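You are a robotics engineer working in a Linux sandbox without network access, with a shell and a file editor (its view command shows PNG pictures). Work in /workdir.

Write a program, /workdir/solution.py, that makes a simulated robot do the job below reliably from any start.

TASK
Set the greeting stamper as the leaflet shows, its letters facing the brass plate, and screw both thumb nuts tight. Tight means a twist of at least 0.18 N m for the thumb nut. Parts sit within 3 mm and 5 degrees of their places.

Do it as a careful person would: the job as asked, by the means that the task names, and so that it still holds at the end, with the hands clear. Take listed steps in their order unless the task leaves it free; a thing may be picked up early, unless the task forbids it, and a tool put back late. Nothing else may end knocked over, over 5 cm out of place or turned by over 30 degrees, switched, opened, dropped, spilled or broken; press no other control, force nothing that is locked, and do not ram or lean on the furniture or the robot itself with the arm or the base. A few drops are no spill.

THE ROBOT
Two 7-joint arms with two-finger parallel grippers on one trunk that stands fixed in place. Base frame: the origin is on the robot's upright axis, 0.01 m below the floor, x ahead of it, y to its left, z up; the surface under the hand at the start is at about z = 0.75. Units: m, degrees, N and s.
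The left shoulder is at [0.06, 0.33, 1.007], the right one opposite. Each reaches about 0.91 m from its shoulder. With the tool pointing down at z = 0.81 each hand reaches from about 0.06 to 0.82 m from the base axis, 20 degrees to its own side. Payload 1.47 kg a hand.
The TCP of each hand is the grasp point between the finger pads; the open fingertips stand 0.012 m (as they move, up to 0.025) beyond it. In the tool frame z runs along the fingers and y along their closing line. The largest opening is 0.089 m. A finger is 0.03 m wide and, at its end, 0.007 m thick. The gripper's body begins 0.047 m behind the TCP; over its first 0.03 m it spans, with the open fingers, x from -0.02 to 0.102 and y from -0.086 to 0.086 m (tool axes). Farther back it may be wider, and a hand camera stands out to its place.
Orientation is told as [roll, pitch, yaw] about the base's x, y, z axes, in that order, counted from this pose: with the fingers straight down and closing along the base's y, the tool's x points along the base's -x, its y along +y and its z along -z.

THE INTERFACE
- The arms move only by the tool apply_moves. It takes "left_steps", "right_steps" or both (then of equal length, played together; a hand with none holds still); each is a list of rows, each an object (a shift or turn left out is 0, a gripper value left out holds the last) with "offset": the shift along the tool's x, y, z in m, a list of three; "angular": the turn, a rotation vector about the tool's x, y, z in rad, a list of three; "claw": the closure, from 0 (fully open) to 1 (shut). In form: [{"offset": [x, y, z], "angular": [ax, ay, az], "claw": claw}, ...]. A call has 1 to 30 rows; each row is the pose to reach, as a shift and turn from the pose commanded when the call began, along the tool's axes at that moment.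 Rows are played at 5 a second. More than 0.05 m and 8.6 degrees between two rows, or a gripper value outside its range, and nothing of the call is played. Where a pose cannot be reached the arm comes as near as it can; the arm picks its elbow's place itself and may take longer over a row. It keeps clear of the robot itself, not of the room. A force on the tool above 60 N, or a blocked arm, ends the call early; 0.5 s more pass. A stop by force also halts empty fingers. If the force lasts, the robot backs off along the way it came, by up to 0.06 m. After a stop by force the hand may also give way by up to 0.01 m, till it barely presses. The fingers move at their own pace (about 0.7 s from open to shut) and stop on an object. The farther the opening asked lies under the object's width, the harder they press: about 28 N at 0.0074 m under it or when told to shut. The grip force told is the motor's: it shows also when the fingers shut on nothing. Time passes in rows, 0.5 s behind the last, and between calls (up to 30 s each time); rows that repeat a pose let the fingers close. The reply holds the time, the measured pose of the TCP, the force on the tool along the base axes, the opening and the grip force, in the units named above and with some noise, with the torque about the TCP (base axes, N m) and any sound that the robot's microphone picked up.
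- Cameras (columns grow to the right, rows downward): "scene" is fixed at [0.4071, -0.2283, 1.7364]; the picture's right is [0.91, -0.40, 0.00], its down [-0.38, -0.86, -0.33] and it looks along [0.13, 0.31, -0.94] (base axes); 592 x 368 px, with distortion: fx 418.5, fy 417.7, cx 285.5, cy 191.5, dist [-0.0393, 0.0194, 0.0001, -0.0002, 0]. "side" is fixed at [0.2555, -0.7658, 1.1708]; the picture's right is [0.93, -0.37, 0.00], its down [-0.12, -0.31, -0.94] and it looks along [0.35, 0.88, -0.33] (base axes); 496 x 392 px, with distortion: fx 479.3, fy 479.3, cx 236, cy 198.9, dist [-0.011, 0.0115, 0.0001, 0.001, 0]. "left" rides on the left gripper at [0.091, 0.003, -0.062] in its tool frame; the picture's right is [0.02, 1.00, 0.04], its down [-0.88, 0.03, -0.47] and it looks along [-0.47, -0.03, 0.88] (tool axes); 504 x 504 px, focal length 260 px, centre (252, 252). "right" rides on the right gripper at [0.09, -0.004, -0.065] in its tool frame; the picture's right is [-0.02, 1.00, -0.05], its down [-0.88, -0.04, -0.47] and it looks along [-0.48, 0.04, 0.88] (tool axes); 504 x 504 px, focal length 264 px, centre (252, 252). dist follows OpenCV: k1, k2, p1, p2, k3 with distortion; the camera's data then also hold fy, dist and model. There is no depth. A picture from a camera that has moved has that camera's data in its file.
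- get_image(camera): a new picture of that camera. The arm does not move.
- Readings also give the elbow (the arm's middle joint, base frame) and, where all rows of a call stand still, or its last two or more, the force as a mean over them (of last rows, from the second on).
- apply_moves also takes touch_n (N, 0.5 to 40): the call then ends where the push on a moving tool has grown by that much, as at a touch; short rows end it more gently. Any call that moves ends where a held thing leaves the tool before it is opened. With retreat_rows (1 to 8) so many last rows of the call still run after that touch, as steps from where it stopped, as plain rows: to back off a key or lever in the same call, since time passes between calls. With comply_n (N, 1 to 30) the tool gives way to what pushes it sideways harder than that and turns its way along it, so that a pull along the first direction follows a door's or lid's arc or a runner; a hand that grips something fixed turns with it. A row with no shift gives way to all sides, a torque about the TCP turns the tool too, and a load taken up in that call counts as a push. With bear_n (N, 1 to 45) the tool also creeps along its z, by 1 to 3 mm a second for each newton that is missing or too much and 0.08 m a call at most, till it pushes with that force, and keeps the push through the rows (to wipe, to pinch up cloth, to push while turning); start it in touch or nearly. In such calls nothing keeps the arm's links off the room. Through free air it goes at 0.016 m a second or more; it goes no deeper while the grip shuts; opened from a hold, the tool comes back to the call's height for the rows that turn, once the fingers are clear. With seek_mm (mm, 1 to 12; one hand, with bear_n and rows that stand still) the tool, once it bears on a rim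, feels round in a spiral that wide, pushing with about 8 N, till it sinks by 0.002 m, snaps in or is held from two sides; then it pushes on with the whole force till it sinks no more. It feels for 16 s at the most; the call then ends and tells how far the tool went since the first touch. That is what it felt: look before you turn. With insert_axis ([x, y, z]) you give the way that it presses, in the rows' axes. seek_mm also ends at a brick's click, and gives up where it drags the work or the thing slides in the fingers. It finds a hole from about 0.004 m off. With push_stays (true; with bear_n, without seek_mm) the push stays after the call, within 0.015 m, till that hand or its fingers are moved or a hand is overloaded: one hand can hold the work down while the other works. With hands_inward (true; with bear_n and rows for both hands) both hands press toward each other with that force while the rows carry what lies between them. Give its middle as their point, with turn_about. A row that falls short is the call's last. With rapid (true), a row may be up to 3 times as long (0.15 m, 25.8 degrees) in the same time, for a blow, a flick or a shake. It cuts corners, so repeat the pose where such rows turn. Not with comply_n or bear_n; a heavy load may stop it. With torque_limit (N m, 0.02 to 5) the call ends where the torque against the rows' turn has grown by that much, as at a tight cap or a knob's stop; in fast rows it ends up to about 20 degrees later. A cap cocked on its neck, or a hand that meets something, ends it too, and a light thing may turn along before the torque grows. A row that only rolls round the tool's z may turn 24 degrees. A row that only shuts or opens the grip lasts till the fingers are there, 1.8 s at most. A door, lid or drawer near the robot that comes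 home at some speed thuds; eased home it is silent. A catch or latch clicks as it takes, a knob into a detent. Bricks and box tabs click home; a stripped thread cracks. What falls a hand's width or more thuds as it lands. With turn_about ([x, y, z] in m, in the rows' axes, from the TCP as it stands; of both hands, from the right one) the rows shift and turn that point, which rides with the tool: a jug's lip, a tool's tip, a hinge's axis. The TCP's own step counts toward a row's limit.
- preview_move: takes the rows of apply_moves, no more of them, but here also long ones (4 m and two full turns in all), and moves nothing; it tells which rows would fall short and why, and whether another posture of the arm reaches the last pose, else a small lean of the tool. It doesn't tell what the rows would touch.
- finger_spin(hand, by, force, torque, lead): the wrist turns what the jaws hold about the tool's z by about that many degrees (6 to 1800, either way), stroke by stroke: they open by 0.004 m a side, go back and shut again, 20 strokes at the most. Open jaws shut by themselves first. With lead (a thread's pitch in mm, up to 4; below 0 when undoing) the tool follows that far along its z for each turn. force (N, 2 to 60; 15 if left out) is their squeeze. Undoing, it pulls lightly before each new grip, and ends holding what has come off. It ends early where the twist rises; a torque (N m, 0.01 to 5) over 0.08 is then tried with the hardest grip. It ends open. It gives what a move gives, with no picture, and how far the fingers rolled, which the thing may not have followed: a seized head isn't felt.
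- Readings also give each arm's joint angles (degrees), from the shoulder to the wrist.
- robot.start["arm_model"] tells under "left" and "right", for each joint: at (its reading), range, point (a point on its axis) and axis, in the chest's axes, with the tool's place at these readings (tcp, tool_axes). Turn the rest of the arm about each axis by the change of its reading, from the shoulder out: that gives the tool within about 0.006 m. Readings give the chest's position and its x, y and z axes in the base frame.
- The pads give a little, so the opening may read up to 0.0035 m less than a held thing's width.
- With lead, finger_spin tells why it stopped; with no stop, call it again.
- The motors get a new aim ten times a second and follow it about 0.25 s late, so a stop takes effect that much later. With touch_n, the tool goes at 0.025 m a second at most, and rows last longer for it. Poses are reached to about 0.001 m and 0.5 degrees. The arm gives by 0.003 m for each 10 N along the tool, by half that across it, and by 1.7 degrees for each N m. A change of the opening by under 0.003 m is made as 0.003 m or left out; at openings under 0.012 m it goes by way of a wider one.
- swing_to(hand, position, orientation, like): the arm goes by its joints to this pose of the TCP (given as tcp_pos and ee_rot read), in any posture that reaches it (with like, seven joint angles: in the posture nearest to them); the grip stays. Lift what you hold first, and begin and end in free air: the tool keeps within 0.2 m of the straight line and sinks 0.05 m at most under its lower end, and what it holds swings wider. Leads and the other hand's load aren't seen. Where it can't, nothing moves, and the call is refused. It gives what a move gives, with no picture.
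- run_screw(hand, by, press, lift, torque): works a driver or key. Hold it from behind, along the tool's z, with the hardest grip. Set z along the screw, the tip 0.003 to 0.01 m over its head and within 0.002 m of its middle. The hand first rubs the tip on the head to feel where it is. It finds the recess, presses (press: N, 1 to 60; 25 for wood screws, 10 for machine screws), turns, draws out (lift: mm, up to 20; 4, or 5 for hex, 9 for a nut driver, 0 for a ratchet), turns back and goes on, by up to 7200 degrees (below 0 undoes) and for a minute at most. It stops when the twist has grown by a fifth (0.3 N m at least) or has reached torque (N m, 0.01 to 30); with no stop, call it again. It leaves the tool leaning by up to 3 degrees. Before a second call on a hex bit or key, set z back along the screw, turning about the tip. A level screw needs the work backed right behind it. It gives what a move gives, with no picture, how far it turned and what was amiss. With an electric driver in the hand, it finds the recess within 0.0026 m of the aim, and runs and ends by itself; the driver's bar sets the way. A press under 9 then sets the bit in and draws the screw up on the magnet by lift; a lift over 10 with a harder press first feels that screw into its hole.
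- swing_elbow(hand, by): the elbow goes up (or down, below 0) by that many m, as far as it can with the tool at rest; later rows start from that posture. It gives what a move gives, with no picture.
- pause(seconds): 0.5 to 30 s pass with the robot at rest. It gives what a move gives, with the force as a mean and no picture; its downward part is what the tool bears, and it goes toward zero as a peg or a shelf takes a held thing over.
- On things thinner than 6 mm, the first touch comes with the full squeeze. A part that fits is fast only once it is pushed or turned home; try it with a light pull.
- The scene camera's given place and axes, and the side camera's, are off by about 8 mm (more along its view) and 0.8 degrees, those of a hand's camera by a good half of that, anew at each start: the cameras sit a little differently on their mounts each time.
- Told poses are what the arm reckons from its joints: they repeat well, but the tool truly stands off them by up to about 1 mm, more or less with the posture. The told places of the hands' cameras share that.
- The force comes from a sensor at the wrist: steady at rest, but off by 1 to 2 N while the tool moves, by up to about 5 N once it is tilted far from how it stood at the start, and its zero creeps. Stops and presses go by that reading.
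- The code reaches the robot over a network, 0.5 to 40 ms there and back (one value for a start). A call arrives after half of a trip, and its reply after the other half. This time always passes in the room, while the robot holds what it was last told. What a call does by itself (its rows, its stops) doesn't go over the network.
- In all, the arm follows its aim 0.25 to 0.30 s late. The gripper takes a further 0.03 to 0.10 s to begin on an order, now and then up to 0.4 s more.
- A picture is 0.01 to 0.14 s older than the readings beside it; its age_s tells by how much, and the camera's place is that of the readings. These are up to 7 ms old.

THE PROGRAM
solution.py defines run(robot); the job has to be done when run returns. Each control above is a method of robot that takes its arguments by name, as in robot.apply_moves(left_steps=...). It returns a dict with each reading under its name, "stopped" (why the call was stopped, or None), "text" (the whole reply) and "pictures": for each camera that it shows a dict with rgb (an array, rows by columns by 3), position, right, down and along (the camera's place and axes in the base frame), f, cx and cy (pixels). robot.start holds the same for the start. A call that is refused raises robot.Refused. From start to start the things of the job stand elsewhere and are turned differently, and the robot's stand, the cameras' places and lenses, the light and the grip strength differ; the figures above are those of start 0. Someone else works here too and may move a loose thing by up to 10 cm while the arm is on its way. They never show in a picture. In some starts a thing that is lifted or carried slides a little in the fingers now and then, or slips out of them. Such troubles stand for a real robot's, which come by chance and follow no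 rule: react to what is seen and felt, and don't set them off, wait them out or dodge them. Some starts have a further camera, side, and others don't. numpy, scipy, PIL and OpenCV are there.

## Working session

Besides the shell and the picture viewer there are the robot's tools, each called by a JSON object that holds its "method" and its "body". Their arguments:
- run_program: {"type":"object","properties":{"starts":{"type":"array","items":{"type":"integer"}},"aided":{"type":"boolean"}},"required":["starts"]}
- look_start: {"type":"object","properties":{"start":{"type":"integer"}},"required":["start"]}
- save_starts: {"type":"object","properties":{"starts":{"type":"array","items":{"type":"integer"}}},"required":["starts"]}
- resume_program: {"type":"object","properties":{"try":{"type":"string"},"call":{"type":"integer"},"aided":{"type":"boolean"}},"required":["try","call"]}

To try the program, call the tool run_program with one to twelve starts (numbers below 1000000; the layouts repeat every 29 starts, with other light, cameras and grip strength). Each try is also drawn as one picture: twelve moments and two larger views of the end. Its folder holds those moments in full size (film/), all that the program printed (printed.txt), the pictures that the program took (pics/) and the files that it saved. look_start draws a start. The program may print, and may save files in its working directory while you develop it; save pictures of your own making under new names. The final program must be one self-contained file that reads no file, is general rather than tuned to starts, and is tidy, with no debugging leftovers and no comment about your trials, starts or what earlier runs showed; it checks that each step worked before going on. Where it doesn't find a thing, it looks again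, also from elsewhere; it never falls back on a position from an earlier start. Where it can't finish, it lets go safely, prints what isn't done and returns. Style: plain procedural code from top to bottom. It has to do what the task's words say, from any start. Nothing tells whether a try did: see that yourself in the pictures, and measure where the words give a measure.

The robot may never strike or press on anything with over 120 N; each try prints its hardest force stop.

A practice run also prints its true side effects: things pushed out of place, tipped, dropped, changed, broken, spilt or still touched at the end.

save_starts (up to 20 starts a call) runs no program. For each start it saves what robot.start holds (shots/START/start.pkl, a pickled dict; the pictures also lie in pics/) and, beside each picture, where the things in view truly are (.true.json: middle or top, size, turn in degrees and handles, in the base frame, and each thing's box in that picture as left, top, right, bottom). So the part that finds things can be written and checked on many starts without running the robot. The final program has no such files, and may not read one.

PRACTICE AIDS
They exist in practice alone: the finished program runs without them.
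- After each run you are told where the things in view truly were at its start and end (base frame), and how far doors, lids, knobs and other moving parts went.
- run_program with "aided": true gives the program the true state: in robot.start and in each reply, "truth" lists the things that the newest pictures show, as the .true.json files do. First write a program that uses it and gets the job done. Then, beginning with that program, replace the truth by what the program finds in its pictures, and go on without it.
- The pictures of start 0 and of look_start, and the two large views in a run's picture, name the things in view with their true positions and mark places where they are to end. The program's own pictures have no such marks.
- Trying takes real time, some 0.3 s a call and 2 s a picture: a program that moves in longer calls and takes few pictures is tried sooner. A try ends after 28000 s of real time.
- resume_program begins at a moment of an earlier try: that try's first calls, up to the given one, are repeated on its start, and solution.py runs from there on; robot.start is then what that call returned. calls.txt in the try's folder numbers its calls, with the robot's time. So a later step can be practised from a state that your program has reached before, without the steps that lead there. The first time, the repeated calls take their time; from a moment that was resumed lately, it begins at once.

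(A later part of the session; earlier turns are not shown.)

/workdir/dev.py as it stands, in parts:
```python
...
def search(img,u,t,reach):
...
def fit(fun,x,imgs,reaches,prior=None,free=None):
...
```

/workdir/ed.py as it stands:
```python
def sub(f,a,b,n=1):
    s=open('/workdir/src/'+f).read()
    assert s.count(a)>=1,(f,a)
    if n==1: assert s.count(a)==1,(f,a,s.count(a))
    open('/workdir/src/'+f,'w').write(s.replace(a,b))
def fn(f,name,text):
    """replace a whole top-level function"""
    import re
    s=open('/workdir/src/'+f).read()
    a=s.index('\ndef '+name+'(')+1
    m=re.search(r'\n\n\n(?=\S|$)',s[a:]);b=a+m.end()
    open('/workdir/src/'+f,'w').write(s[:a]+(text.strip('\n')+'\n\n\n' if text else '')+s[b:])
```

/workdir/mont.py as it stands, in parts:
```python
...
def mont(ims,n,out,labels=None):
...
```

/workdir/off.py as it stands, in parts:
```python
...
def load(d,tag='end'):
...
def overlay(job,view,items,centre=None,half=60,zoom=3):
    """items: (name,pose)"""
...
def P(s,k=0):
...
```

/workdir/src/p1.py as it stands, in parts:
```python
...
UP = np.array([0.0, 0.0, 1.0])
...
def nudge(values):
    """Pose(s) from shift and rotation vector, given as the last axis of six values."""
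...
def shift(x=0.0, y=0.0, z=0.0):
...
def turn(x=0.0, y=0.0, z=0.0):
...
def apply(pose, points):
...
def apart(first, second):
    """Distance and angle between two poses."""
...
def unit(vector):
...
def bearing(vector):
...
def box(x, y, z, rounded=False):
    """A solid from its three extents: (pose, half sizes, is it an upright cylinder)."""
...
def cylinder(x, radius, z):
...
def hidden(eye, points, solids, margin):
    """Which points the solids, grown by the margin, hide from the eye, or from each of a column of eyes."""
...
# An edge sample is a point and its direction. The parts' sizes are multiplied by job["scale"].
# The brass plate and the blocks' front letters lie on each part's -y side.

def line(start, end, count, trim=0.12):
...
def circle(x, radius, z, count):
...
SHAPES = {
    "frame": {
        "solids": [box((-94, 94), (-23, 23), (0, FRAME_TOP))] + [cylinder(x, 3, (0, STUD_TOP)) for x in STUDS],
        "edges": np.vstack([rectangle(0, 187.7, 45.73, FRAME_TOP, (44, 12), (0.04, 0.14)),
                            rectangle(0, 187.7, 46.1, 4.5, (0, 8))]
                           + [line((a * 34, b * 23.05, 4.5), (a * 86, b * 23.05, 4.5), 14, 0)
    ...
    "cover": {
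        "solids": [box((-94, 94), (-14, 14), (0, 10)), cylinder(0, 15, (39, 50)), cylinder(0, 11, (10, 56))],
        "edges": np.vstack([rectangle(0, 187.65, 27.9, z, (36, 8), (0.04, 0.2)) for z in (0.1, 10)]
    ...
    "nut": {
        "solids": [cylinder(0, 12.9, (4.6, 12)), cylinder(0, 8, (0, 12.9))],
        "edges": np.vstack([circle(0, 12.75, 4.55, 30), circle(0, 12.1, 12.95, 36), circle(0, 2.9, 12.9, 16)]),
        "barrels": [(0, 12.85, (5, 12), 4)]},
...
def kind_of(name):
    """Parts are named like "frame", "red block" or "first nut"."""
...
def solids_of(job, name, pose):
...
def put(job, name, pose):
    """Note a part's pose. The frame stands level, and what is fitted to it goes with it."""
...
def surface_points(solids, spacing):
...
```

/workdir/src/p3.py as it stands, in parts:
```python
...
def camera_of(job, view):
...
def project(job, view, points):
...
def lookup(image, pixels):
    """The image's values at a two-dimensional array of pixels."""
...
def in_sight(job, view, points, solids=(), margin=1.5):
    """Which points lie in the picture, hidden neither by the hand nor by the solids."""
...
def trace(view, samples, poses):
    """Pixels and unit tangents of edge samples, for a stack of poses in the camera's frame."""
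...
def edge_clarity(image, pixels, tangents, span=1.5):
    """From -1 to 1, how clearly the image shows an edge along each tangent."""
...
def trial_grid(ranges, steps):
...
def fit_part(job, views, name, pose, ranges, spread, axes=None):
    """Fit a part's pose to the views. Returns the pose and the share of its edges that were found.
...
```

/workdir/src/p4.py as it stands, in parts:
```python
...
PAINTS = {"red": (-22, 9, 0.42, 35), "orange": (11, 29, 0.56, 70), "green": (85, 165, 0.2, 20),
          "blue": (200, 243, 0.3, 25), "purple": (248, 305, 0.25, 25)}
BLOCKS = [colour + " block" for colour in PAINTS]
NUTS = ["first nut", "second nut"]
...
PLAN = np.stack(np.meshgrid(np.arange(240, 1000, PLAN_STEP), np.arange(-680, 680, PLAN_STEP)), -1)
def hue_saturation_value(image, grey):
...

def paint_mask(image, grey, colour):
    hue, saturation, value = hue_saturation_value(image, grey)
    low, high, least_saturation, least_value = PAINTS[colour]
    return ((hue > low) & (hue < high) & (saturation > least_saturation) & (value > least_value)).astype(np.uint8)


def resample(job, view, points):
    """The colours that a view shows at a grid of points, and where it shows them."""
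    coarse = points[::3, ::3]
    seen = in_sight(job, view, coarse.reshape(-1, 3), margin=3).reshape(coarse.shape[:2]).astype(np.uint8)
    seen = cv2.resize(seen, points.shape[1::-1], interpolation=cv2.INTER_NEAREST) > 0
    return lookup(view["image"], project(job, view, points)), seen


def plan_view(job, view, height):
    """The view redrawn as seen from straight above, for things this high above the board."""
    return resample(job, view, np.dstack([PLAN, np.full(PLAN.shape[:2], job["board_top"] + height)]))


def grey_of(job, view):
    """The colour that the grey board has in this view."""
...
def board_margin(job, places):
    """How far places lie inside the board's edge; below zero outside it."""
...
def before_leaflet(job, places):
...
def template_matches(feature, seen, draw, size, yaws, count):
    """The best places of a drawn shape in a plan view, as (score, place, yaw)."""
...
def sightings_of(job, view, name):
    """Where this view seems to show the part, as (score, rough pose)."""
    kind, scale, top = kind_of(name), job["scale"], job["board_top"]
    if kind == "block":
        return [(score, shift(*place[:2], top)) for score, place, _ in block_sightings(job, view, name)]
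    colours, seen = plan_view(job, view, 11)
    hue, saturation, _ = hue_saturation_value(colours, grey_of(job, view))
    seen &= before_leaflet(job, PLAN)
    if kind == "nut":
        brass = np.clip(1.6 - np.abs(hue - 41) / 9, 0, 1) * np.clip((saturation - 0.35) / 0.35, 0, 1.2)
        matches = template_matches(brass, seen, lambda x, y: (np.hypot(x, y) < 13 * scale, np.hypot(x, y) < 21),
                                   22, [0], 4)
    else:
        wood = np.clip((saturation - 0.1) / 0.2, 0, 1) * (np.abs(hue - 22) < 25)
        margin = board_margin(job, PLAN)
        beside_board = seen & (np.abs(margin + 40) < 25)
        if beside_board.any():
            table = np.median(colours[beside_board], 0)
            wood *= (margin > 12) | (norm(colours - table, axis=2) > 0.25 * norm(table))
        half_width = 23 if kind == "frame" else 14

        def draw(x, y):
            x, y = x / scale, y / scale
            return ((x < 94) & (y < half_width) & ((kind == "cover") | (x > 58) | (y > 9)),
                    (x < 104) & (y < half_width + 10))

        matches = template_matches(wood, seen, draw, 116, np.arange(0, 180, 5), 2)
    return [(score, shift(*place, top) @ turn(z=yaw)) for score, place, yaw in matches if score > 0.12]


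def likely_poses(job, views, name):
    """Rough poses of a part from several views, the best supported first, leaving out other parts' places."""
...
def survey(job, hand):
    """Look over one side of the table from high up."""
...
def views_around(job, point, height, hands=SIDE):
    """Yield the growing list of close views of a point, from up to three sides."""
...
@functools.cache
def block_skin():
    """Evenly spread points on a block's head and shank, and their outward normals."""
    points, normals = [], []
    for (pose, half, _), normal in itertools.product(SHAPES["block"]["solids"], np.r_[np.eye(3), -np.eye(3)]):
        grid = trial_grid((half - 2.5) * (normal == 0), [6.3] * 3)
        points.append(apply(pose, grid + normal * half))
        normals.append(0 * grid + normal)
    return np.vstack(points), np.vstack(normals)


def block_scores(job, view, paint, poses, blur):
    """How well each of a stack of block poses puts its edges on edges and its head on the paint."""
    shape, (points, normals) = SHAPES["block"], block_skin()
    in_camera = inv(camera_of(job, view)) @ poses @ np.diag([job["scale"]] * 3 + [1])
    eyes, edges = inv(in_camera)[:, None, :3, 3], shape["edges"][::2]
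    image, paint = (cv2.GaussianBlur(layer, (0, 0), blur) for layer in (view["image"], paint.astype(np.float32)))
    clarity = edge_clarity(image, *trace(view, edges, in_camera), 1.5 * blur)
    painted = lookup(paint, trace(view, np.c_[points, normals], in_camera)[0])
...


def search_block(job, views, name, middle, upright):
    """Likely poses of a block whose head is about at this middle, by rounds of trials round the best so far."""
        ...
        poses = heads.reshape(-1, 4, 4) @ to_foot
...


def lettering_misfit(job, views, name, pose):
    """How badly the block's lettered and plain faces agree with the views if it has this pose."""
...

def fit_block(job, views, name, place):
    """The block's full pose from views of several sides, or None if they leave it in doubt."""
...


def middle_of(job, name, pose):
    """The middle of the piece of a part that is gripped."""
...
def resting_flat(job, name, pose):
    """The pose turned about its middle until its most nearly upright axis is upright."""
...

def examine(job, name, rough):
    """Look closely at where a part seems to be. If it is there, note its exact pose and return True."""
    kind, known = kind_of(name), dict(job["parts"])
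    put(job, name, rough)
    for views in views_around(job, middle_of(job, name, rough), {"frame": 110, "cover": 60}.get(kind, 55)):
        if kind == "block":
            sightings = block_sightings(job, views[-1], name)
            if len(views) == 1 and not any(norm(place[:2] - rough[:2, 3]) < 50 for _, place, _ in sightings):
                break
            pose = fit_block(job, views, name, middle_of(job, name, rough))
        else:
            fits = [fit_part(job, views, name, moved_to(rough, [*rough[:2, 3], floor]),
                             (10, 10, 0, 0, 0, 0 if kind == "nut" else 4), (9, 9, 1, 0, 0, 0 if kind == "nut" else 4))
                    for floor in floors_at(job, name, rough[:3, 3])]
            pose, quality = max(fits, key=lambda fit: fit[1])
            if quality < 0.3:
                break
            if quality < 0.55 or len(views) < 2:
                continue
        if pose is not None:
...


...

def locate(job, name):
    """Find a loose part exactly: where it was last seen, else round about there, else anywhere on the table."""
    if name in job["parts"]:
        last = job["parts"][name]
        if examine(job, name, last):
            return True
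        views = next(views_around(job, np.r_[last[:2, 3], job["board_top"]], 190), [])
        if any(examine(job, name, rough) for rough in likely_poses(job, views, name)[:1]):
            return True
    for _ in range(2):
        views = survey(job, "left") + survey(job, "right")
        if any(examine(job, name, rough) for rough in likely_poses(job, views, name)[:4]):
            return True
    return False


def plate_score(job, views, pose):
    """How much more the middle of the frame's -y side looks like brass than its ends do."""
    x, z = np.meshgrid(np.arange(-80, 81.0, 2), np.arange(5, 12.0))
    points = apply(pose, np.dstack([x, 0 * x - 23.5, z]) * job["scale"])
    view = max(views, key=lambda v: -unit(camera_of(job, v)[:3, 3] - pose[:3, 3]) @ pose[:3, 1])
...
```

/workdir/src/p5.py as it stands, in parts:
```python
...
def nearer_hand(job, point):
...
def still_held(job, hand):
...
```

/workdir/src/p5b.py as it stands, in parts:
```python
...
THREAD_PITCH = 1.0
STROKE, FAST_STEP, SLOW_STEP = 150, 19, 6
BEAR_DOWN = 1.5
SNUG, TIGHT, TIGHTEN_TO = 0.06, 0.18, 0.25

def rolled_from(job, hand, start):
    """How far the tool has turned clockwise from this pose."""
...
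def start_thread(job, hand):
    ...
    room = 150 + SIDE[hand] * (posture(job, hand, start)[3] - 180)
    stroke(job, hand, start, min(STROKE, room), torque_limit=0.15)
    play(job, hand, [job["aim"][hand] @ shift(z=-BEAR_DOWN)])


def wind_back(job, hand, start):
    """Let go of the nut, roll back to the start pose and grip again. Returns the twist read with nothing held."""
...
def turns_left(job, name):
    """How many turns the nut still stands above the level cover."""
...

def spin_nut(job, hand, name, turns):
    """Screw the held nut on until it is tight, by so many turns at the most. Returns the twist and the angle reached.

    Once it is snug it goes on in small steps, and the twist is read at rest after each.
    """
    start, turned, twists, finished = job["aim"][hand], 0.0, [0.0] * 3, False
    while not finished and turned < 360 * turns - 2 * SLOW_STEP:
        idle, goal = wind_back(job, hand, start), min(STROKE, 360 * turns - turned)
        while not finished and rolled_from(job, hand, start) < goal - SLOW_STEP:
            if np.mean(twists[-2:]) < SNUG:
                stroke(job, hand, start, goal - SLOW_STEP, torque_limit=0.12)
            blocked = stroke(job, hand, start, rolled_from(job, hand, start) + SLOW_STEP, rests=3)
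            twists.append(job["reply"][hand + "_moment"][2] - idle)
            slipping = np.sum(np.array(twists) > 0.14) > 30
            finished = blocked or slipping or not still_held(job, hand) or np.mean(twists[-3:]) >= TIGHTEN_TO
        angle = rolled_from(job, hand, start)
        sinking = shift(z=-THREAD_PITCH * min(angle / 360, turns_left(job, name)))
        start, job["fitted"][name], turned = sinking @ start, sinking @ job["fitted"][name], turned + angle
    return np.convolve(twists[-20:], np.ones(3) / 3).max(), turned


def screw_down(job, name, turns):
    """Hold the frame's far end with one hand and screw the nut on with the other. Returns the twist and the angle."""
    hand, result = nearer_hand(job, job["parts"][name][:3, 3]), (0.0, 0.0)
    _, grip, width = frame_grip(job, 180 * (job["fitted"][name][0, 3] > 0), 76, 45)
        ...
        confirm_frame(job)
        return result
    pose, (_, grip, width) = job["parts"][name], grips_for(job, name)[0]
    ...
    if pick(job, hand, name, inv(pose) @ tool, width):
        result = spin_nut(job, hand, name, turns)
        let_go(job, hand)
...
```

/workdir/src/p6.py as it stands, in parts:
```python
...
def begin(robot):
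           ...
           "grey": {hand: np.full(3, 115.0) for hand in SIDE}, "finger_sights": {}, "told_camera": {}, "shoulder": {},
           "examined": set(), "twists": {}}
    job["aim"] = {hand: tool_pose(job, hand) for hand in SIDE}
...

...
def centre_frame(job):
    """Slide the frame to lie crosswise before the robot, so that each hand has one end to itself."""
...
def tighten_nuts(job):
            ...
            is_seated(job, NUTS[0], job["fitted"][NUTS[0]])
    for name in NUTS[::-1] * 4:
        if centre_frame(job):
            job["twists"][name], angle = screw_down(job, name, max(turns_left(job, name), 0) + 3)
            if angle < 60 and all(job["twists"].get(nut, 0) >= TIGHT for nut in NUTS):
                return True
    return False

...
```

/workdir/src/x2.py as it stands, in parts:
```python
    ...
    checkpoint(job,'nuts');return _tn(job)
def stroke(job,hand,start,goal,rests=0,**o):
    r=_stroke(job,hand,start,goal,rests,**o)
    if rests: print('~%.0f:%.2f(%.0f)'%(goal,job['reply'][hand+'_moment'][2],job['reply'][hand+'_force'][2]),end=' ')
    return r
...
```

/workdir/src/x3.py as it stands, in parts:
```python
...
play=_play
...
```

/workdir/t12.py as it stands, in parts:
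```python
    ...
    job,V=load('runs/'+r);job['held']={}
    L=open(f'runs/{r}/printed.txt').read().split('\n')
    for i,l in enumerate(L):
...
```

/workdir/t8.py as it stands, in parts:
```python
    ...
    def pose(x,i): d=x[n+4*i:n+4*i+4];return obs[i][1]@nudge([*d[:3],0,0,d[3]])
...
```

```bash
cd /workdir
python - <<'E'
from ed import *
sub('p5b.py','''STROKE, FAST_STEP, SLOW_STEP = 150, 19, 6''','''STROKE, SHORT_STROKE = 150, 15''')
sub('p5b.py','SNUG, TIGHT, TIGHTEN_TO = 0.06, 0.18, 0.25','SNUG, TIGHT, TIGHTEN_TO = 0.12, 0.18, 0.27')
fn('p5b.py','stroke','''
def stroke(job, hand, start, goal, step, **options):
    """Turn the held nut on, following its thread, to this angle from the start pose. Returns why it stopped, or None."""
    angle = rolled_from(job, hand, start)
    poses = [start @ turn(z=a) @ shift(z=BEAR_DOWN + THREAD_PITCH * a / 360)
             for a in np.linspace(angle, goal, 2 + int(abs(goal - angle) / step))]
    return play(job, hand, poses, pressing=True, **options)
''')
sub('p5b.py','stroke(job, hand, start, min(STROKE, room), torque_limit=0.15)','stroke(job, hand, start, min(STROKE, room), 19, torque_limit=TIGHT)')
fn('p5b.py','spin_nut','''
def spin_nut(job, hand, name, turns):
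    """Screw the held nut on until it is tight, by so many turns at the most. Returns the greatest twist that it bore.

    Near the cover it goes on in short strokes, until the twist is ample or grows no more because the pads slip.
    """
    start, remaining, twists, finished = job["aim"][hand], 360 * turns, [0.0], False
    while not finished and remaining > SHORT_STROKE:
        idle, goal = wind_back(job, hand, start), min(STROKE, remaining)
        if twists[-1] < SNUG and turns_left(job, name) > 0.9:
            stroke(job, hand, start, goal - SHORT_STROKE, 19, torque_limit=TIGHT)
        while not finished and rolled_from(job, hand, start) < goal - SHORT_STROKE / 2:
            blocked = stroke(job, hand, start, rolled_from(job, hand, start) + SHORT_STROKE, 5.5)
            twists.append(job["reply"][hand + "_moment"][2] - idle)
            slipping = max(twists) >= TIGHT and np.argmax(twists) < len(twists) - 12
            finished = blocked or slipping or twists[-1] >= TIGHTEN_TO or not still_held(job, hand)
        angle = rolled_from(job, hand, start)
        sinking = shift(z=-THREAD_PITCH * np.clip(turns_left(job, name), 0, angle / 360))
        start, job["fitted"][name], remaining = sinking @ start, sinking @ job["fitted"][name], remaining - goal
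    return max(twists)
''')
sub('p5b.py','''Returns the twist and the angle."""
    hand, result = nearer_hand(job, job["parts"][name][:3, 3]), (0.0, 0.0)''','''Returns the twist that it bore."""
    hand, twist = nearer_hand(job, job["parts"][name][:3, 3]), 0.0''')
sub('p5b.py','return result','return twist',0)
sub('p5b.py','result = spin_nut','twist = spin_nut')
sub('p6.py','''    for name in NUTS[::-1] * 4:
        if centre_frame(job):
            job["twists"][name], angle = screw_down(job, name, max(turns_left(job, name), 0) + 3)
            if angle < 60 and all(job["twists"].get(nut, 0) >= TIGHT for nut in NUTS):
                return True
    return False''','''    for count, name in enumerate(NUTS[::-1] * 4):
        if (count < 3 or job["twists"][name] < TIGHT + 0.02) and centre_frame(job):
            job["twists"][name] = max(job["twists"][name], screw_down(job, name, max(turns_left(job, name), 0) + 3))
    return min(job["twists"].values()) >= TIGHT''')
sub('p6.py','"twists": {}}','"twists": dict.fromkeys(NUTS, 0.0)}')
sub('x2.py','''def stroke(job,hand,start,goal,rests=0,**o):
    r=_stroke(job,hand,start,goal,rests,**o)
    if rests: print('~%.0f:%.2f(%.0f)'%(goal,job['reply'][hand+'_moment'][2],job['reply'][hand+'_force'][2]),end=' ')''','''def stroke(job,hand,start,goal,step,**o):
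    r=_stroke(job,hand,start,goal,step,**o)
    if step<10: print('~%.0f'%(100*job['reply'][hand+'_moment'][2]),end=' ')''')
E
cat > t11.py <<'E'
from off import *
ims=[]
for r,ns,p in [('023_start26',(107,108,109),shift(702.2,-60.2,741+12.2)@turn(x=180)),('023_start15',(192,193,194),shift(637,-38,737.4+12.3)@turn(x=180)),('023_start1',(77,78,79),shift(674,-68,799)),('023_start26',(104,),shift(815.6,-181.5,740.6))]:
    job,V=load('runs/'+r);job['held']={};job['parts']={}
    for n in ns: ims.append(overlay(job,V[n],[('first nut',p)],half=42,zoom=3.4))
mont(ims,5,'v/a.png',['']*10)
E
python t11.py
```

```text
(no output)
```

View /workdir/v/a.png

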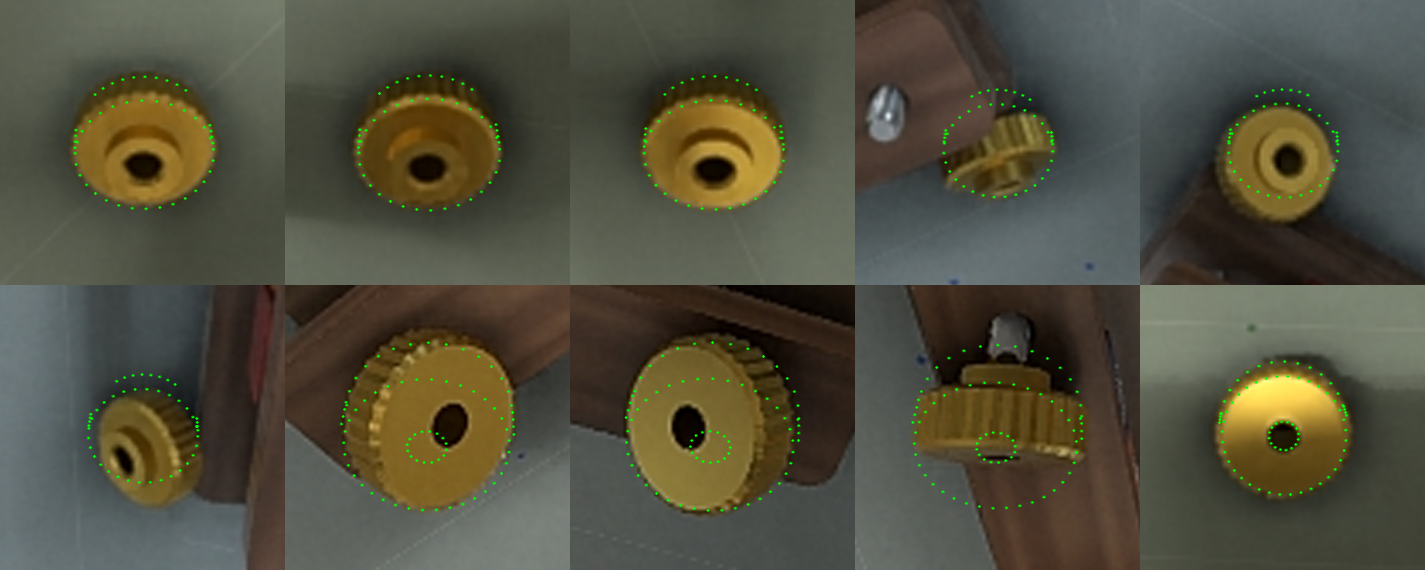

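```bash
cd /workdir && cp -r src src_bak2 && python - <<'E'
from ed import *
sub('p1.py','''        "solids": [box((-94, 94), (-14, 14), (0, 10)), cylinder(0, 15, (39, 50)), cylinder(0, 11, (10, 56))],''',
'''        "solids": [cylinder(0, 15, (39, 50)), box((-94, 94), (-14, 14), (0, 10)), cylinder(0, 11, (10, 56))],''')
sub('p1.py','''        "solids": [cylinder(0, 12.9, (4.6, 12)), cylinder(0, 8, (0, 12.9))],
        "edges": np.vstack([circle(0, 12.75, 4.55, 30), circle(0, 12.1, 12.95, 36), circle(0, 2.9, 12.9, 16)]),''',
'''        "solids": [cylinder(0, 12.9, (4.6, 12)), cylinder(0, 7, (0, 12.9))],
        "edges": np.vstack([circle(0, 12.75, 4.55, 30), circle(0, 12.1, 12.95, 36), circle(0, 2.9, 12.9, 16),
                            circle(0, 7, 0, 16), circle(0, 2.9, 0, 16)]),''')
sub('p1.py','''# The brass plate and the blocks' front letters lie on each part's -y side.''','''# The brass plate and the blocks' front letters lie on each part's -y side.
# A loose part's first solid is its head, by which it is gripped, and the second its body.''')
fn('p4.py','paint_mask','''
def paint_mask(image, grey, colour):
    hue, saturation, value = hue_saturation_value(image, grey)
    low, high, least_saturation, least_value = PAINTS[colour]
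    return ((hue > low) & (hue < high) & (saturation > least_saturation) & (value > least_value)).astype(np.uint8)


def likeness(image, grey, name):
    """For each pixel, how much it looks like the part's head and like its body; about 0.35 is neutral."""
    hue, saturation, value = hue_saturation_value(image, grey)
    if name in BLOCKS:
        head = paint_mask(image, grey, name.split()[0])
        body = 0.35 - head
    elif name in NUTS:
        head = body = np.clip(1.6 - np.abs(hue - 41) / 9, 0, 1) * np.clip((saturation - 0.35) / 0.35, 0, 1.2)
    else:
        body = np.clip((saturation - 0.1) / 0.2, 0, 1) * (np.abs(hue - 22) < 25)
        head = body * np.clip((value - 70) / 70, 0, 1)
    return np.dstack([head, body]).astype(np.float32)
''')
sub('p4.py','''    hue, saturation, _ = hue_saturation_value(colours, grey_of(job, view))
    seen &= before_leaflet(job, PLAN)
    if kind == "nut":
        brass = np.clip(1.6 - np.abs(hue - 41) / 9, 0, 1) * np.clip((saturation - 0.35) / 0.35, 0, 1.2)
        matches = template_matches(brass,''','''    alike = likeness(colours, grey_of(job, view), name)[..., 1]
    seen &= before_leaflet(job, PLAN)
    if kind == "nut":
        matches = template_matches(alike,''')
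sub('p4.py','''        wood = np.clip((saturation - 0.1) / 0.2, 0, 1) * (np.abs(hue - 22) < 25)
''','')
sub('p4.py','wood *= (margin','alike *= (margin')
sub('p4.py','template_matches(wood,','template_matches(alike,')
fn('p4.py','block_skin','''
def skin_of(kind):
    """Evenly spread points on a part's head and body, their outward normals and which of the two they lie on."""
    rows = []
    for piece, normal in itertools.product((0, 1), np.r_[np.eye(3), -np.eye(3)]):
        pose, half, rounded = SHAPES[kind]["solids"][piece]
        points = trial_grid((half - 2.5) * (normal == 0), np.maximum(half / 5, 6.3)) + normal * half
        normals = 0 * points + normal
        if rounded:
            points[:, :2] = unit(points[:, :2]) * np.abs(points[:, :2]).max(1, keepdims=True)
            normals[:, :2] = unit(points[:, :2]) * (normal[2] == 0)
        rows.append(np.c_[apply(pose, points), normals, np.full(len(points), piece)])
    rows = np.vstack(rows)
    return rows[:, :3], rows[:, 3:6], rows[:, 6].astype(int)
''')
fn('p4.py','block_scores','''
def pose_scores(job, view, name, poses, blur):
    """How well each of a stack of poses puts the part's edges on edges and its faces on their colours."""
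    shape, (points, normals, pieces) = SHAPES[kind_of(name)], skin_of(kind_of(name))
    in_camera = inv(camera_of(job, view)) @ poses @ np.diag([job["scale"]] * 3 + [1])
    eyes, edges = inv(in_camera)[:, None, :3, 3], shape["edges"][::2]
    image, alike = (cv2.GaussianBlur(layer, (0, 0), blur)
                    for layer in (view["image"], likeness(view["image"], grey_of(job, view), name)))
    clarity = edge_clarity(image, *trace(view, edges, in_camera), 1.5 * blur) - 0.15
    gain = lookup(alike, trace(view, np.c_[points, normals], in_camera)[0])[:, np.arange(len(points)), pieces] - 0.35
    area = np.maximum(unit(eyes[:, 0]) @ normals.T, 0) * ~hidden(eyes, points, shape["solids"][:2], -0.3)
    return (clarity * ~hidden(eyes, edges[:, :3], shape["solids"][:2], -0.3)).sum(1) + (gain * area).sum(1)


def head_place(job, views, name, around, reach):
    """Where within this reach the views show a spot like the part's head, other parts aside, and how clearly."""
    grid = trial_grid((reach, reach, 40), (reach / 20, reach / 20, 5)) + [*around[:2], job["board_top"] + 38]
    votes = np.zeros(len(grid))
    for view in views:
        alike = likeness(view["image"], grey_of(job, view), name)[..., 0]
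        size = 7 * view["focal"] / norm(camera_of(job, view)[:3, 3] - around)
        spots = cv2.GaussianBlur(alike, (0, 0), size) - cv2.GaussianBlur(alike, (0, 0), 2 * size)
        votes += lookup(spots, project(job, view, grid)[None])[0] * in_sight(job, view, grid) / len(views)
    for other, pose in job["parts"].items():
        if other not in (name, "frame"):
            votes[norm(grid - middle_of(job, other, pose), axis=1) < 18] = 0
    return grid[np.argmax(votes)], votes.max()
''')
fn('p4.py','search_block','''
def search_poses(job, views, name, middle, upright):
    """Likely poses of a part whose head is about at this middle, by rounds of trials round the best so far."""
    to_foot, chance = shift(*-middle_of(job, name, np.eye(4))), np.random.default_rng(0)
    turns = trial_grid((0, 0, 90), [5] * 3) if upright else Rotation.random(20000, chance).as_rotvec(degrees=True)
    heads = shift(*middle) @ nudge(np.c_[0 * turns, turns])
    heights = heads[:, 2, :3] @ surface_points(solids_of(job, name, to_foot), 30).T + middle[2] - job["board_top"]
    heads = heads[np.argsort(np.maximum(-heights.min(1), 9) + np.maximum(heights.max(1), 95))[:3000], None]
    freedom = np.r_[1, 1, 1, np.array([3, 1, 1] if name == "cover" else [3, 3, 3]) * (UP if upright else 1)]
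    for kept, spread, blur in ((120, 3, 3), (60, 2, 3), (30, 1.4, 2), (16, 1, 1.5), (12, 0.6, 1.2), (8, 0, 1)):
        scores = sum(pose_scores(job, view, name, heads.reshape(-1, 4, 4) @ to_foot, blur) for view in views)
        scores = scores.reshape(heads.shape[:2])
        best = np.argsort(-scores.max(1))[:kept // 4 if upright else kept]
        changes = chance.normal(0, spread, (len(best), 1440 // kept, 6)) * freedom
        changes[:, 0] = 0
        heads = heads[best, scores[best].argmax(1), None] @ nudge(changes)
    return heads[:, 0] @ to_foot
''')
fn('p4.py','fit_block','''
def fit_any_pose(job, views, name, middle):
    """The part's pose, however it lies, from views of several sides; None if they leave it in doubt."""
    fits = []
    for upright in (True, False):
        for pose in search_poses(job, views, name, middle, upright):
            pose, quality = fit_part(job, views, name, pose, [0] * 6, (2, 2, 2, 6, 6, 6), shift(*middle))
            misfits = [lettering_misfit(job, views, name, pose @ turn(z=yaw)) if name in BLOCKS else yaw
                       for yaw in (0, 180)]
            fits.append((quality - 0.2 * min(misfits) / len(views), np.ptp(misfits), pose @ turn(z=180 * np.argmin(misfits))))
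        merit, certainty, pose = max(fits, key=lambda fit: fit[0])
        if merit > 0.7:
            break
    if (merit < 0.5 or certainty < 0.1) if len(views) > 2 else (merit < 0.7 or certainty < 0.2):
        return None
    flat = resting_flat(job, name, pose)
    return flat if apart(flat, pose)[1] < (1.5 if name == "cover" else 5) else pose


def fit_standing(job, views, name, rough):
    """Fit a part that stands level on the board or on the table beside it. Returns the pose and its quality."""
    margin, yaw_range = board_margin(job, rough[:3, 3]), 0 if name in NUTS else 4
    floors = job["board_top"] + np.array([0] * int(margin > -15) + [-6] * int(margin < 10))
    poses = [shift(*rough[:2, 3], floor) @ turn(z=bearing(rough[:3, 0])) for floor in floors]
    return max((fit_part(job, views, name, pose, (10, 10, 0, 0, 0, yaw_range), (9, 9, 1, 0, 0, yaw_range))
                for pose in poses), key=lambda fit: fit[1])
''')
fn('p4.py','examine','''
def examine(job, name, rough):
    """Look closely at where a part seems to be. If it is there, note its exact pose and return True."""
    known, middle = dict(job["parts"]), middle_of(job, name, rough)
    put(job, name, rough)
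    for views in views_around(job, middle, {"frame": 110, "cover": 75}.get(name, 55)):
        pose, quality = (None, 0) if name in BLOCKS else fit_standing(job, views, name, rough)
        if quality < 0.55:
            head, clarity = (None, 0) if name == "frame" else head_place(job, views, name, middle, 44)
            if quality < 0.3 and clarity < 0.12:
                break
            pose = fit_any_pose(job, views, name, head) if clarity >= 0.12 and len(views) > 1 else None
        if pose is not None and len(views) > 1:
            put(job, name, pose)
            job["examined"].add(name)
            return True
    job["parts"] = known
    return False
''')
fn('p4.py','floors_at','')
fn('p4.py','locate','''
def locate(job, name):
    """Find a loose part exactly: where it was last seen, else round about there, else anywhere on the table."""
    if name in job["parts"]:
        if examine(job, name, job["parts"][name]):
            return True
        around = np.r_[job["parts"][name][:2, 3], job["board_top"]]
        for views in views_around(job, around, 190):
            if len(views) == 1:
                roughs = likely_poses(job, views, name)[:1]
            else:
                roughs = [shift(*head_place(job, views, name, around, 140)[0] - middle_of(job, name, np.eye(4)))]
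            if any(examine(job, name, rough) for rough in roughs):
                return True
    for _ in range(2):
        views = survey(job, "left") + survey(job, "right")
        if any(examine(job, name, rough) for rough in likely_poses(job, views, name)[:4]):
            return True
    return False
''')
E
cat > t10.py <<'E'
from off import *
ims=[];lab=[]
pat=sys.argv[1];lim=float(sys.argv[2])
for r in sys.argv[3:]:
    job,V=load('runs/'+r);job['held']={};last=None
    for l in open(f'runs/{r}/printed.txt'):
        m=re.search(r'fit_part \((view[^)]*)\) (.*?) ->',l)
        if m: last=m[1]
        m=re.search(r'examine (.*?) (<.*?>) -> (\w+) +(<.*>)',l)
        if not m or not re.search(pat,m[1]) or last is None: continue
        vs=[V[int(x[4:])] for x in last.split()];name=m[1];rough=P(m[2]);old=P(m[4]);job['parts']={};tag=r[-2:]+' '+last.replace('view','');last=None
        t=time.process_time()
        c1=head_place(job,vs[:1],name,middle_of(job,name,rough),44)[1]
        if len(vs)<2: continue
        h,c=head_place(job,vs,name,middle_of(job,name,rough),44)
        p=fit_any_pose(job,vs,name,h) if c>.12 else None;t=time.process_time()-t
        qs=0 if name in BLOCKS else fit_standing(job,vs,name,rough)[1]
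        if p is None: print(tag,name[:6],m[3],'c %.2f %.2f qs %.2f'%(c1,c,qs),'None %.0fs'%t);continue
        q=fit_part(job,vs,name,p,[0]*6,[.01]*6)[1];d=norm(middle_of(job,name,p)-middle_of(job,name,old));a=np.degrees(np.arccos(min(1,p[:3,2]@old[:3,2])))
        if q<lim or d>1 or a>3 or c<.2:
            print(tag,name[:6],m[3],'c %.2f %.2f qs %.2f q %.2f'%(c1,c,qs,q),'dh %.1f d %.1f a %.0f %.0fs'%(norm(h-middle_of(job,name,p)),d,a,t))
            ims.append(overlay(job,vs[-1],[(name,p)],half=200 if name=='cover' else 50,zoom=.9 if name=='cover' else 1.8));lab.append(tag)
if ims: mont(ims,4 if pat=='cover' else 8,'v/a.png',lab)
E
python t10.py nut 1 023_start26 023_start15 023_start1 023_start22
```

```text
26 24 25 first  True c 0.44 0.40 qs 0.79 q 0.81 dh 1.8 d 0.0 a 0 0s
26 28 29 second True c 0.44 0.44 qs 0.79 q 0.79 dh 0.8 d 0.1 a 0 0s
26 98 99 second True c 0.42 0.43 qs 0.75 q 0.73 dh 0.7 d 0.1 a 0 0s
26 107 108 109 first  False c 0.46 0.46 qs 0.34 q 0.76 dh 0.2 d 117.9 a 179 4s
26 118 119 120 first  False c 0.47 0.46 qs 0.31 q 0.77 dh 0.5 d 117.9 a 179 4s
26 123 124 125 first  False c 0.44 0.14 qs 0.24 None 4s
26 134 135 136 first  False c 0.46 0.46 qs 0.38 q 0.80 dh 0.4 d 118.0 a 179 4s
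26 138 139 140 first  False c 0.38 0.13 qs 0.29 None 4s
15 20 21 second True c 0.44 0.42 qs 0.84 q 0.85 dh 1.2 d 0.0 a 0 0s
15 31 32 first  True c 0.45 0.42 qs 0.85 q 0.84 dh 1.8 d 0.1 a 0 0s
15 102 103 104 first  False c 0.19 0.32 qs 0.24 q 0.80 dh 1.8 d 50.8 a 135 4s
15 106 107 108 first  False c 0.48 0.42 qs 0.42 q 0.74 dh 2.3 d 51.1 a 135 4s
15 117 118 119 first  False c 0.34 0.42 qs 0.39 q 0.76 dh 2.0 d 51.0 a 135 4s
15 120 121 122 first  False c 0.42 0.14 qs 0.27 None 4s
15 131 132 first  True c 0.33 0.40 qs 0.45 None 3s
15 133 134 135 first  False c 0.33 0.42 qs 0.49 q 0.78 dh 1.6 d 3.9 a 135 4s
15 137 138 139 first  False c 0.47 0.43 qs 0.34 q 0.80 dh 2.0 d 3.8 a 134 4s
15 148 149 150 first  False c 0.34 0.42 qs 0.37 q 0.76 dh 1.9 d 3.9 a 136 4s
15 160 161 first  True c 0.34 0.41 qs 0.43 q 0.76 dh 1.4 d 4.5 a 132 3s
15 162 163 164 first  False c 0.33 0.42 qs 0.43 q 0.76 dh 1.5 d 4.2 a 134 4s
15 166 167 168 first  False c 0.46 0.43 qs 0.34 q 0.76 dh 1.9 d 4.0 a 134 4s
15 177 178 179 first  False c 0.34 0.42 qs 0.35 q 0.73 dh 1.7 d 4.3 a 133 4s
15 181 182 183 first  False c 0.10 0.03 qs 0.27 None 0s
15 192 193 194 first  False c 0.35 0.42 qs 0.35 q 0.78 dh 2.1 d 3.8 a 136 4s
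t1 24 25 first  True c 0.47 0.47 qs 0.88 q 0.87 dh 0.9 d 0.1 a 0 0s
t1 26 27 second True c 0.45 0.43 qs 0.82 q 0.86 dh 1.6 d 0.0 a 0 0s
t1 66 67 second True c 0.38 0.37 qs 0.78 q 0.80 dh 0.7 d 0.0 a 0 0s
t1 77 78 79 first  False c 0.44 0.39 qs 0.20 q 0.85 dh 3.6 d 7.0 a 42 4s
t1 81 82 first  False c 0.48 0.43 qs 0.24 q 0.66 dh 7.0 d 7.3 a 43 3s
22 20 21 first  True c 0.38 0.36 qs 0.81 q 0.83 dh 1.6 d 0.1 a 0 0s
22 22 23 second True c 0.37 0.38 qs 0.74 q 0.75 dh 1.7 d 0.0 a 0 0s
22 65 66 first  True c 0.44 0.44 qs 0.80 q 0.81 dh 1.2 d 0.1 a 0 0s
22 72 73 second True c 0.35 0.37 qs 0.72 q 0.73 dh 1.8 d 0.1 a 0 0s
22 75 76 second True c 0.44 0.43 qs 0.91 q 0.91 dh 1.2 d 0.0 a 0 0s
```

View /workdir/v/a.png

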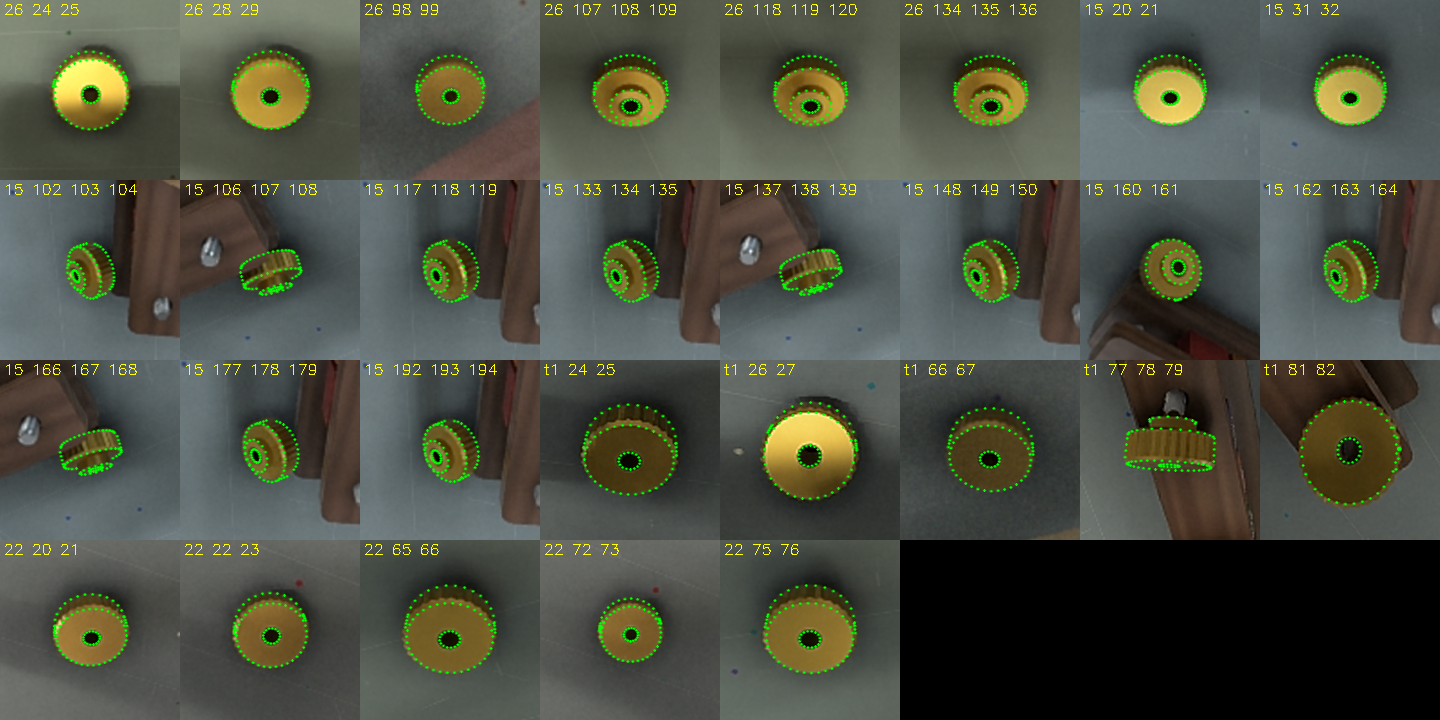

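```bash
cd /workdir && (python t10.py block 0.7 023_start26 023_start15 023_start1 023_start22 023_start12 023_start27 022_start0 022_start3 > v/o1.txt; cp v/a.png v/b.png; python t10.py cover 1 023_start26 023_start15 023_start1 023_start22 023_start12 023_start27 022_start0 022_start3; cat v/o1.txt)
```

```text
26 37 38 cover True c 0.14 0.14 qs 0.83 q 0.83 dh 7.2 d 0.2 a 0 1s
26 88 89 cover True c 0.32 0.24 qs 0.86 q 0.87 dh 2.1 d 0.1 a 0 1s
15 33 34 cover True c 0.32 0.34 qs 0.96 q 0.96 dh 2.6 d 0.1 a 0 0s
15 85 86 87 cover False c 0.35 0.21 qs 0.49 q 0.97 dh 1.5 d 4.8 a 1 1s
15 89 90 cover True c 0.34 0.19 qs 0.98 q 0.98 dh 4.1 d 0.1 a 0 0s
t1 30 31 cover True c 0.20 0.27 qs 0.96 q 0.95 dh 4.4 d 0.2 a 0 0s
22 28 29 cover True c 0.24 0.23 qs 0.88 None 4s
12 28 29 cover True c 0.29 0.36 qs 0.87 q 0.86 dh 3.8 d 0.1 a 0 0s
27 31 32 cover True c 0.25 0.34 qs 0.97 q 0.97 dh 7.1 d 0.1 a 0 0s
t0 32 33 cover True c 0.30 0.30 qs 0.96 q 0.96 dh 5.2 d 0.1 a 0 0s
t3 26 27 cover True c 0.40 0.33 qs 0.89 None 3s
26 79 80 orange True c 0.41 0.41 qs 0.00 q 0.67 dh 5.6 d 0.1 a 0 0s
22 30 31 blue b True c 0.41 0.39 qs 0.00 None 2s
22 32 33 purple True c 0.27 0.33 qs 0.00 None 2s
12 30 31 blue b True c 0.35 0.38 qs 0.00 q 0.81 dh 9.5 d 1.4 a 0 3s
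12 34 35 purple True c 0.41 0.40 qs 0.00 None 3s
12 41 42 purple True c 0.41 0.41 qs 0.00 None 2s
t0 22 23 red bl False c 0.00 0.11 qs 0.00 None 0s
t0 34 35 blue b True c 0.30 0.34 qs 0.00 None 0s
t0 36 37 purple True c 0.41 0.40 qs 0.00 None 2s
t3 22 23 orange True c 0.34 0.38 qs 0.00 None 0s
t3 34 35 green  True c 0.33 0.31 qs 0.00 q 0.81 dh 8.3 d 0.8 a 12 0s
```

```bash
cd /workdir && cat > t13.py <<'E'
from off import *
src=open('src/p4.py').read();a=src.index('def head_place');src=src[a:src.index('\n\n\n',a)]
variants={}
for k,(s,m) in {'7':(7,2),'9':(9,2),'11':(11,2),'9x3':(9,3),'13':(13,2)}.items():
    d=dict(globals());exec(src.replace('size = 7','size = %d'%s).replace('2 * size','%d * size'%m),d);variants[k]=d['head_place']
R={}
for r in '023_start26 023_start15 023_start1 023_start22 023_start12 023_start27 022_start0 022_start3'.split():
    job,V=load('runs/'+r);job['held']={};last=None
    for l in open(f'runs/{r}/printed.txt'):
        m=re.search(r'fit_part \((view[^)]*)\) (.*?) ->',l)
        if m: last=m[1]
        m=re.search(r'examine (.*?) (<.*?>) -> True +(<.*>)',l)
        if not m: continue
        vs=[V[int(x[4:])] for x in last.split()][:2];name=m[1];rough=P(m[2]);old=P(m[3]);job['parts']={}
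        for k,f in variants.items():
            h,c=f(job,vs,name,middle_of(job,name,rough),44)
            R.setdefault((kind_of(name),k),[]).append((norm(h-middle_of(job,name,old)),(h-middle_of(job,name,old))[2],c))
for k in sorted(R):
    a=np.array(R[k]);print(k,len(a),'d',np.percentile(a[:,0],[50,90,100]),'dz',np.percentile(a[:,1],[10,50,90]),'c',np.percentile(a[:,2],[0,10,50]))
E
python t13.py
```

```text
('block', '11') 63 d [3.7  5.6  9.28] dz [-5.12 -3.02  3.25] c [0.16 0.24 0.29]
('block', '13') 63 d [3.36 5.25 9.28] dz [-4.28 -2.54  3.25] c [0.13 0.21 0.25]
('block', '7') 63 d [ 8.67 13.5  16.02] dz [-12.96  -8.12   4.49] c [0.21 0.3  0.33]
('block', '9') 63 d [ 5.13  8.98 10.58] dz [-8.42 -3.9   3.77] c [0.19 0.28 0.32]
('block', '9x3') 63 d [ 4.97  8.53 10.05] dz [-7.97 -3.63  3.77] c [0.24 0.38 0.44]
('cover', '11') 10 d [ 5.95 48.98 59.94] dz [-0.99  4.32 35.15] c [0.12 0.15 0.24]
('cover', '13') 10 d [ 6.91 60.17 76.58] dz [-5.47  4.32 35.15] c [0.09 0.14 0.21]
('cover', '7') 10 d [ 4.8  59.08 75.3 ] dz [-36.58   0.5    5.71] c [0.14 0.19 0.28]
('cover', '9') 10 d [ 3.84 11.23 47.77] dz [-3.98  1.05  9.25] c [0.13 0.16 0.27]
('cover', '9x3') 10 d [ 5.95 61.71 77.72] dz [-8.59  3.89 35.15] c [0.18 0.23 0.36]
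('nut', '11') 32 d [1.17 2.15 5.86] dz [-0.9  -0.01  0.39] c [0.12 0.23 0.29]
('nut', '13') 32 d [1.17 2.15 5.86] dz [-0.9  -0.01  0.39] c [0.09 0.18 0.23]
('nut', '7') 32 d [1.3  2.12 5.86] dz [-1.43 -0.08  0.39] c [0.23 0.36 0.42]
('nut', '9') 32 d [1.17 1.83 5.86] dz [-1.43 -0.08  0.39] c [0.16 0.3  0.37]
('nut', '9x3') 32 d [1.18 2.15 5.86] dz [-0.9  -0.01  0.39] c [0.2  0.37 0.46]
```

```bash
cd /workdir && python - <<'E'
from ed import *
sub('p4.py','size = 7 * view["focal"]','size = (12 if name in BLOCKS else 8.5) * view["focal"]')
E
cat > t11.py <<'E'
from off import *
ims=[]
for r,ns in [('023_start22',(28,29)),('022_start3',(26,27)),('023_start26',(37,38))]:
    job,V=load('runs/'+r);job['held']={};job['parts']={}
    for n in ns:
        L=likeness(V[n]['image'],grey_of(job,V[n]),'cover')
        ims.append(cv2.resize(V[n]['rgb'][...,::-1],(300,300)));ims.append(cv2.resize((np.dstack([L[...,1],L[...,0],L[...,0]])*255).astype('u1'),(300,300)))
mont(ims,4,'v/a.png',['']*12)
E
python t11.py
```

```text
(no output)
```

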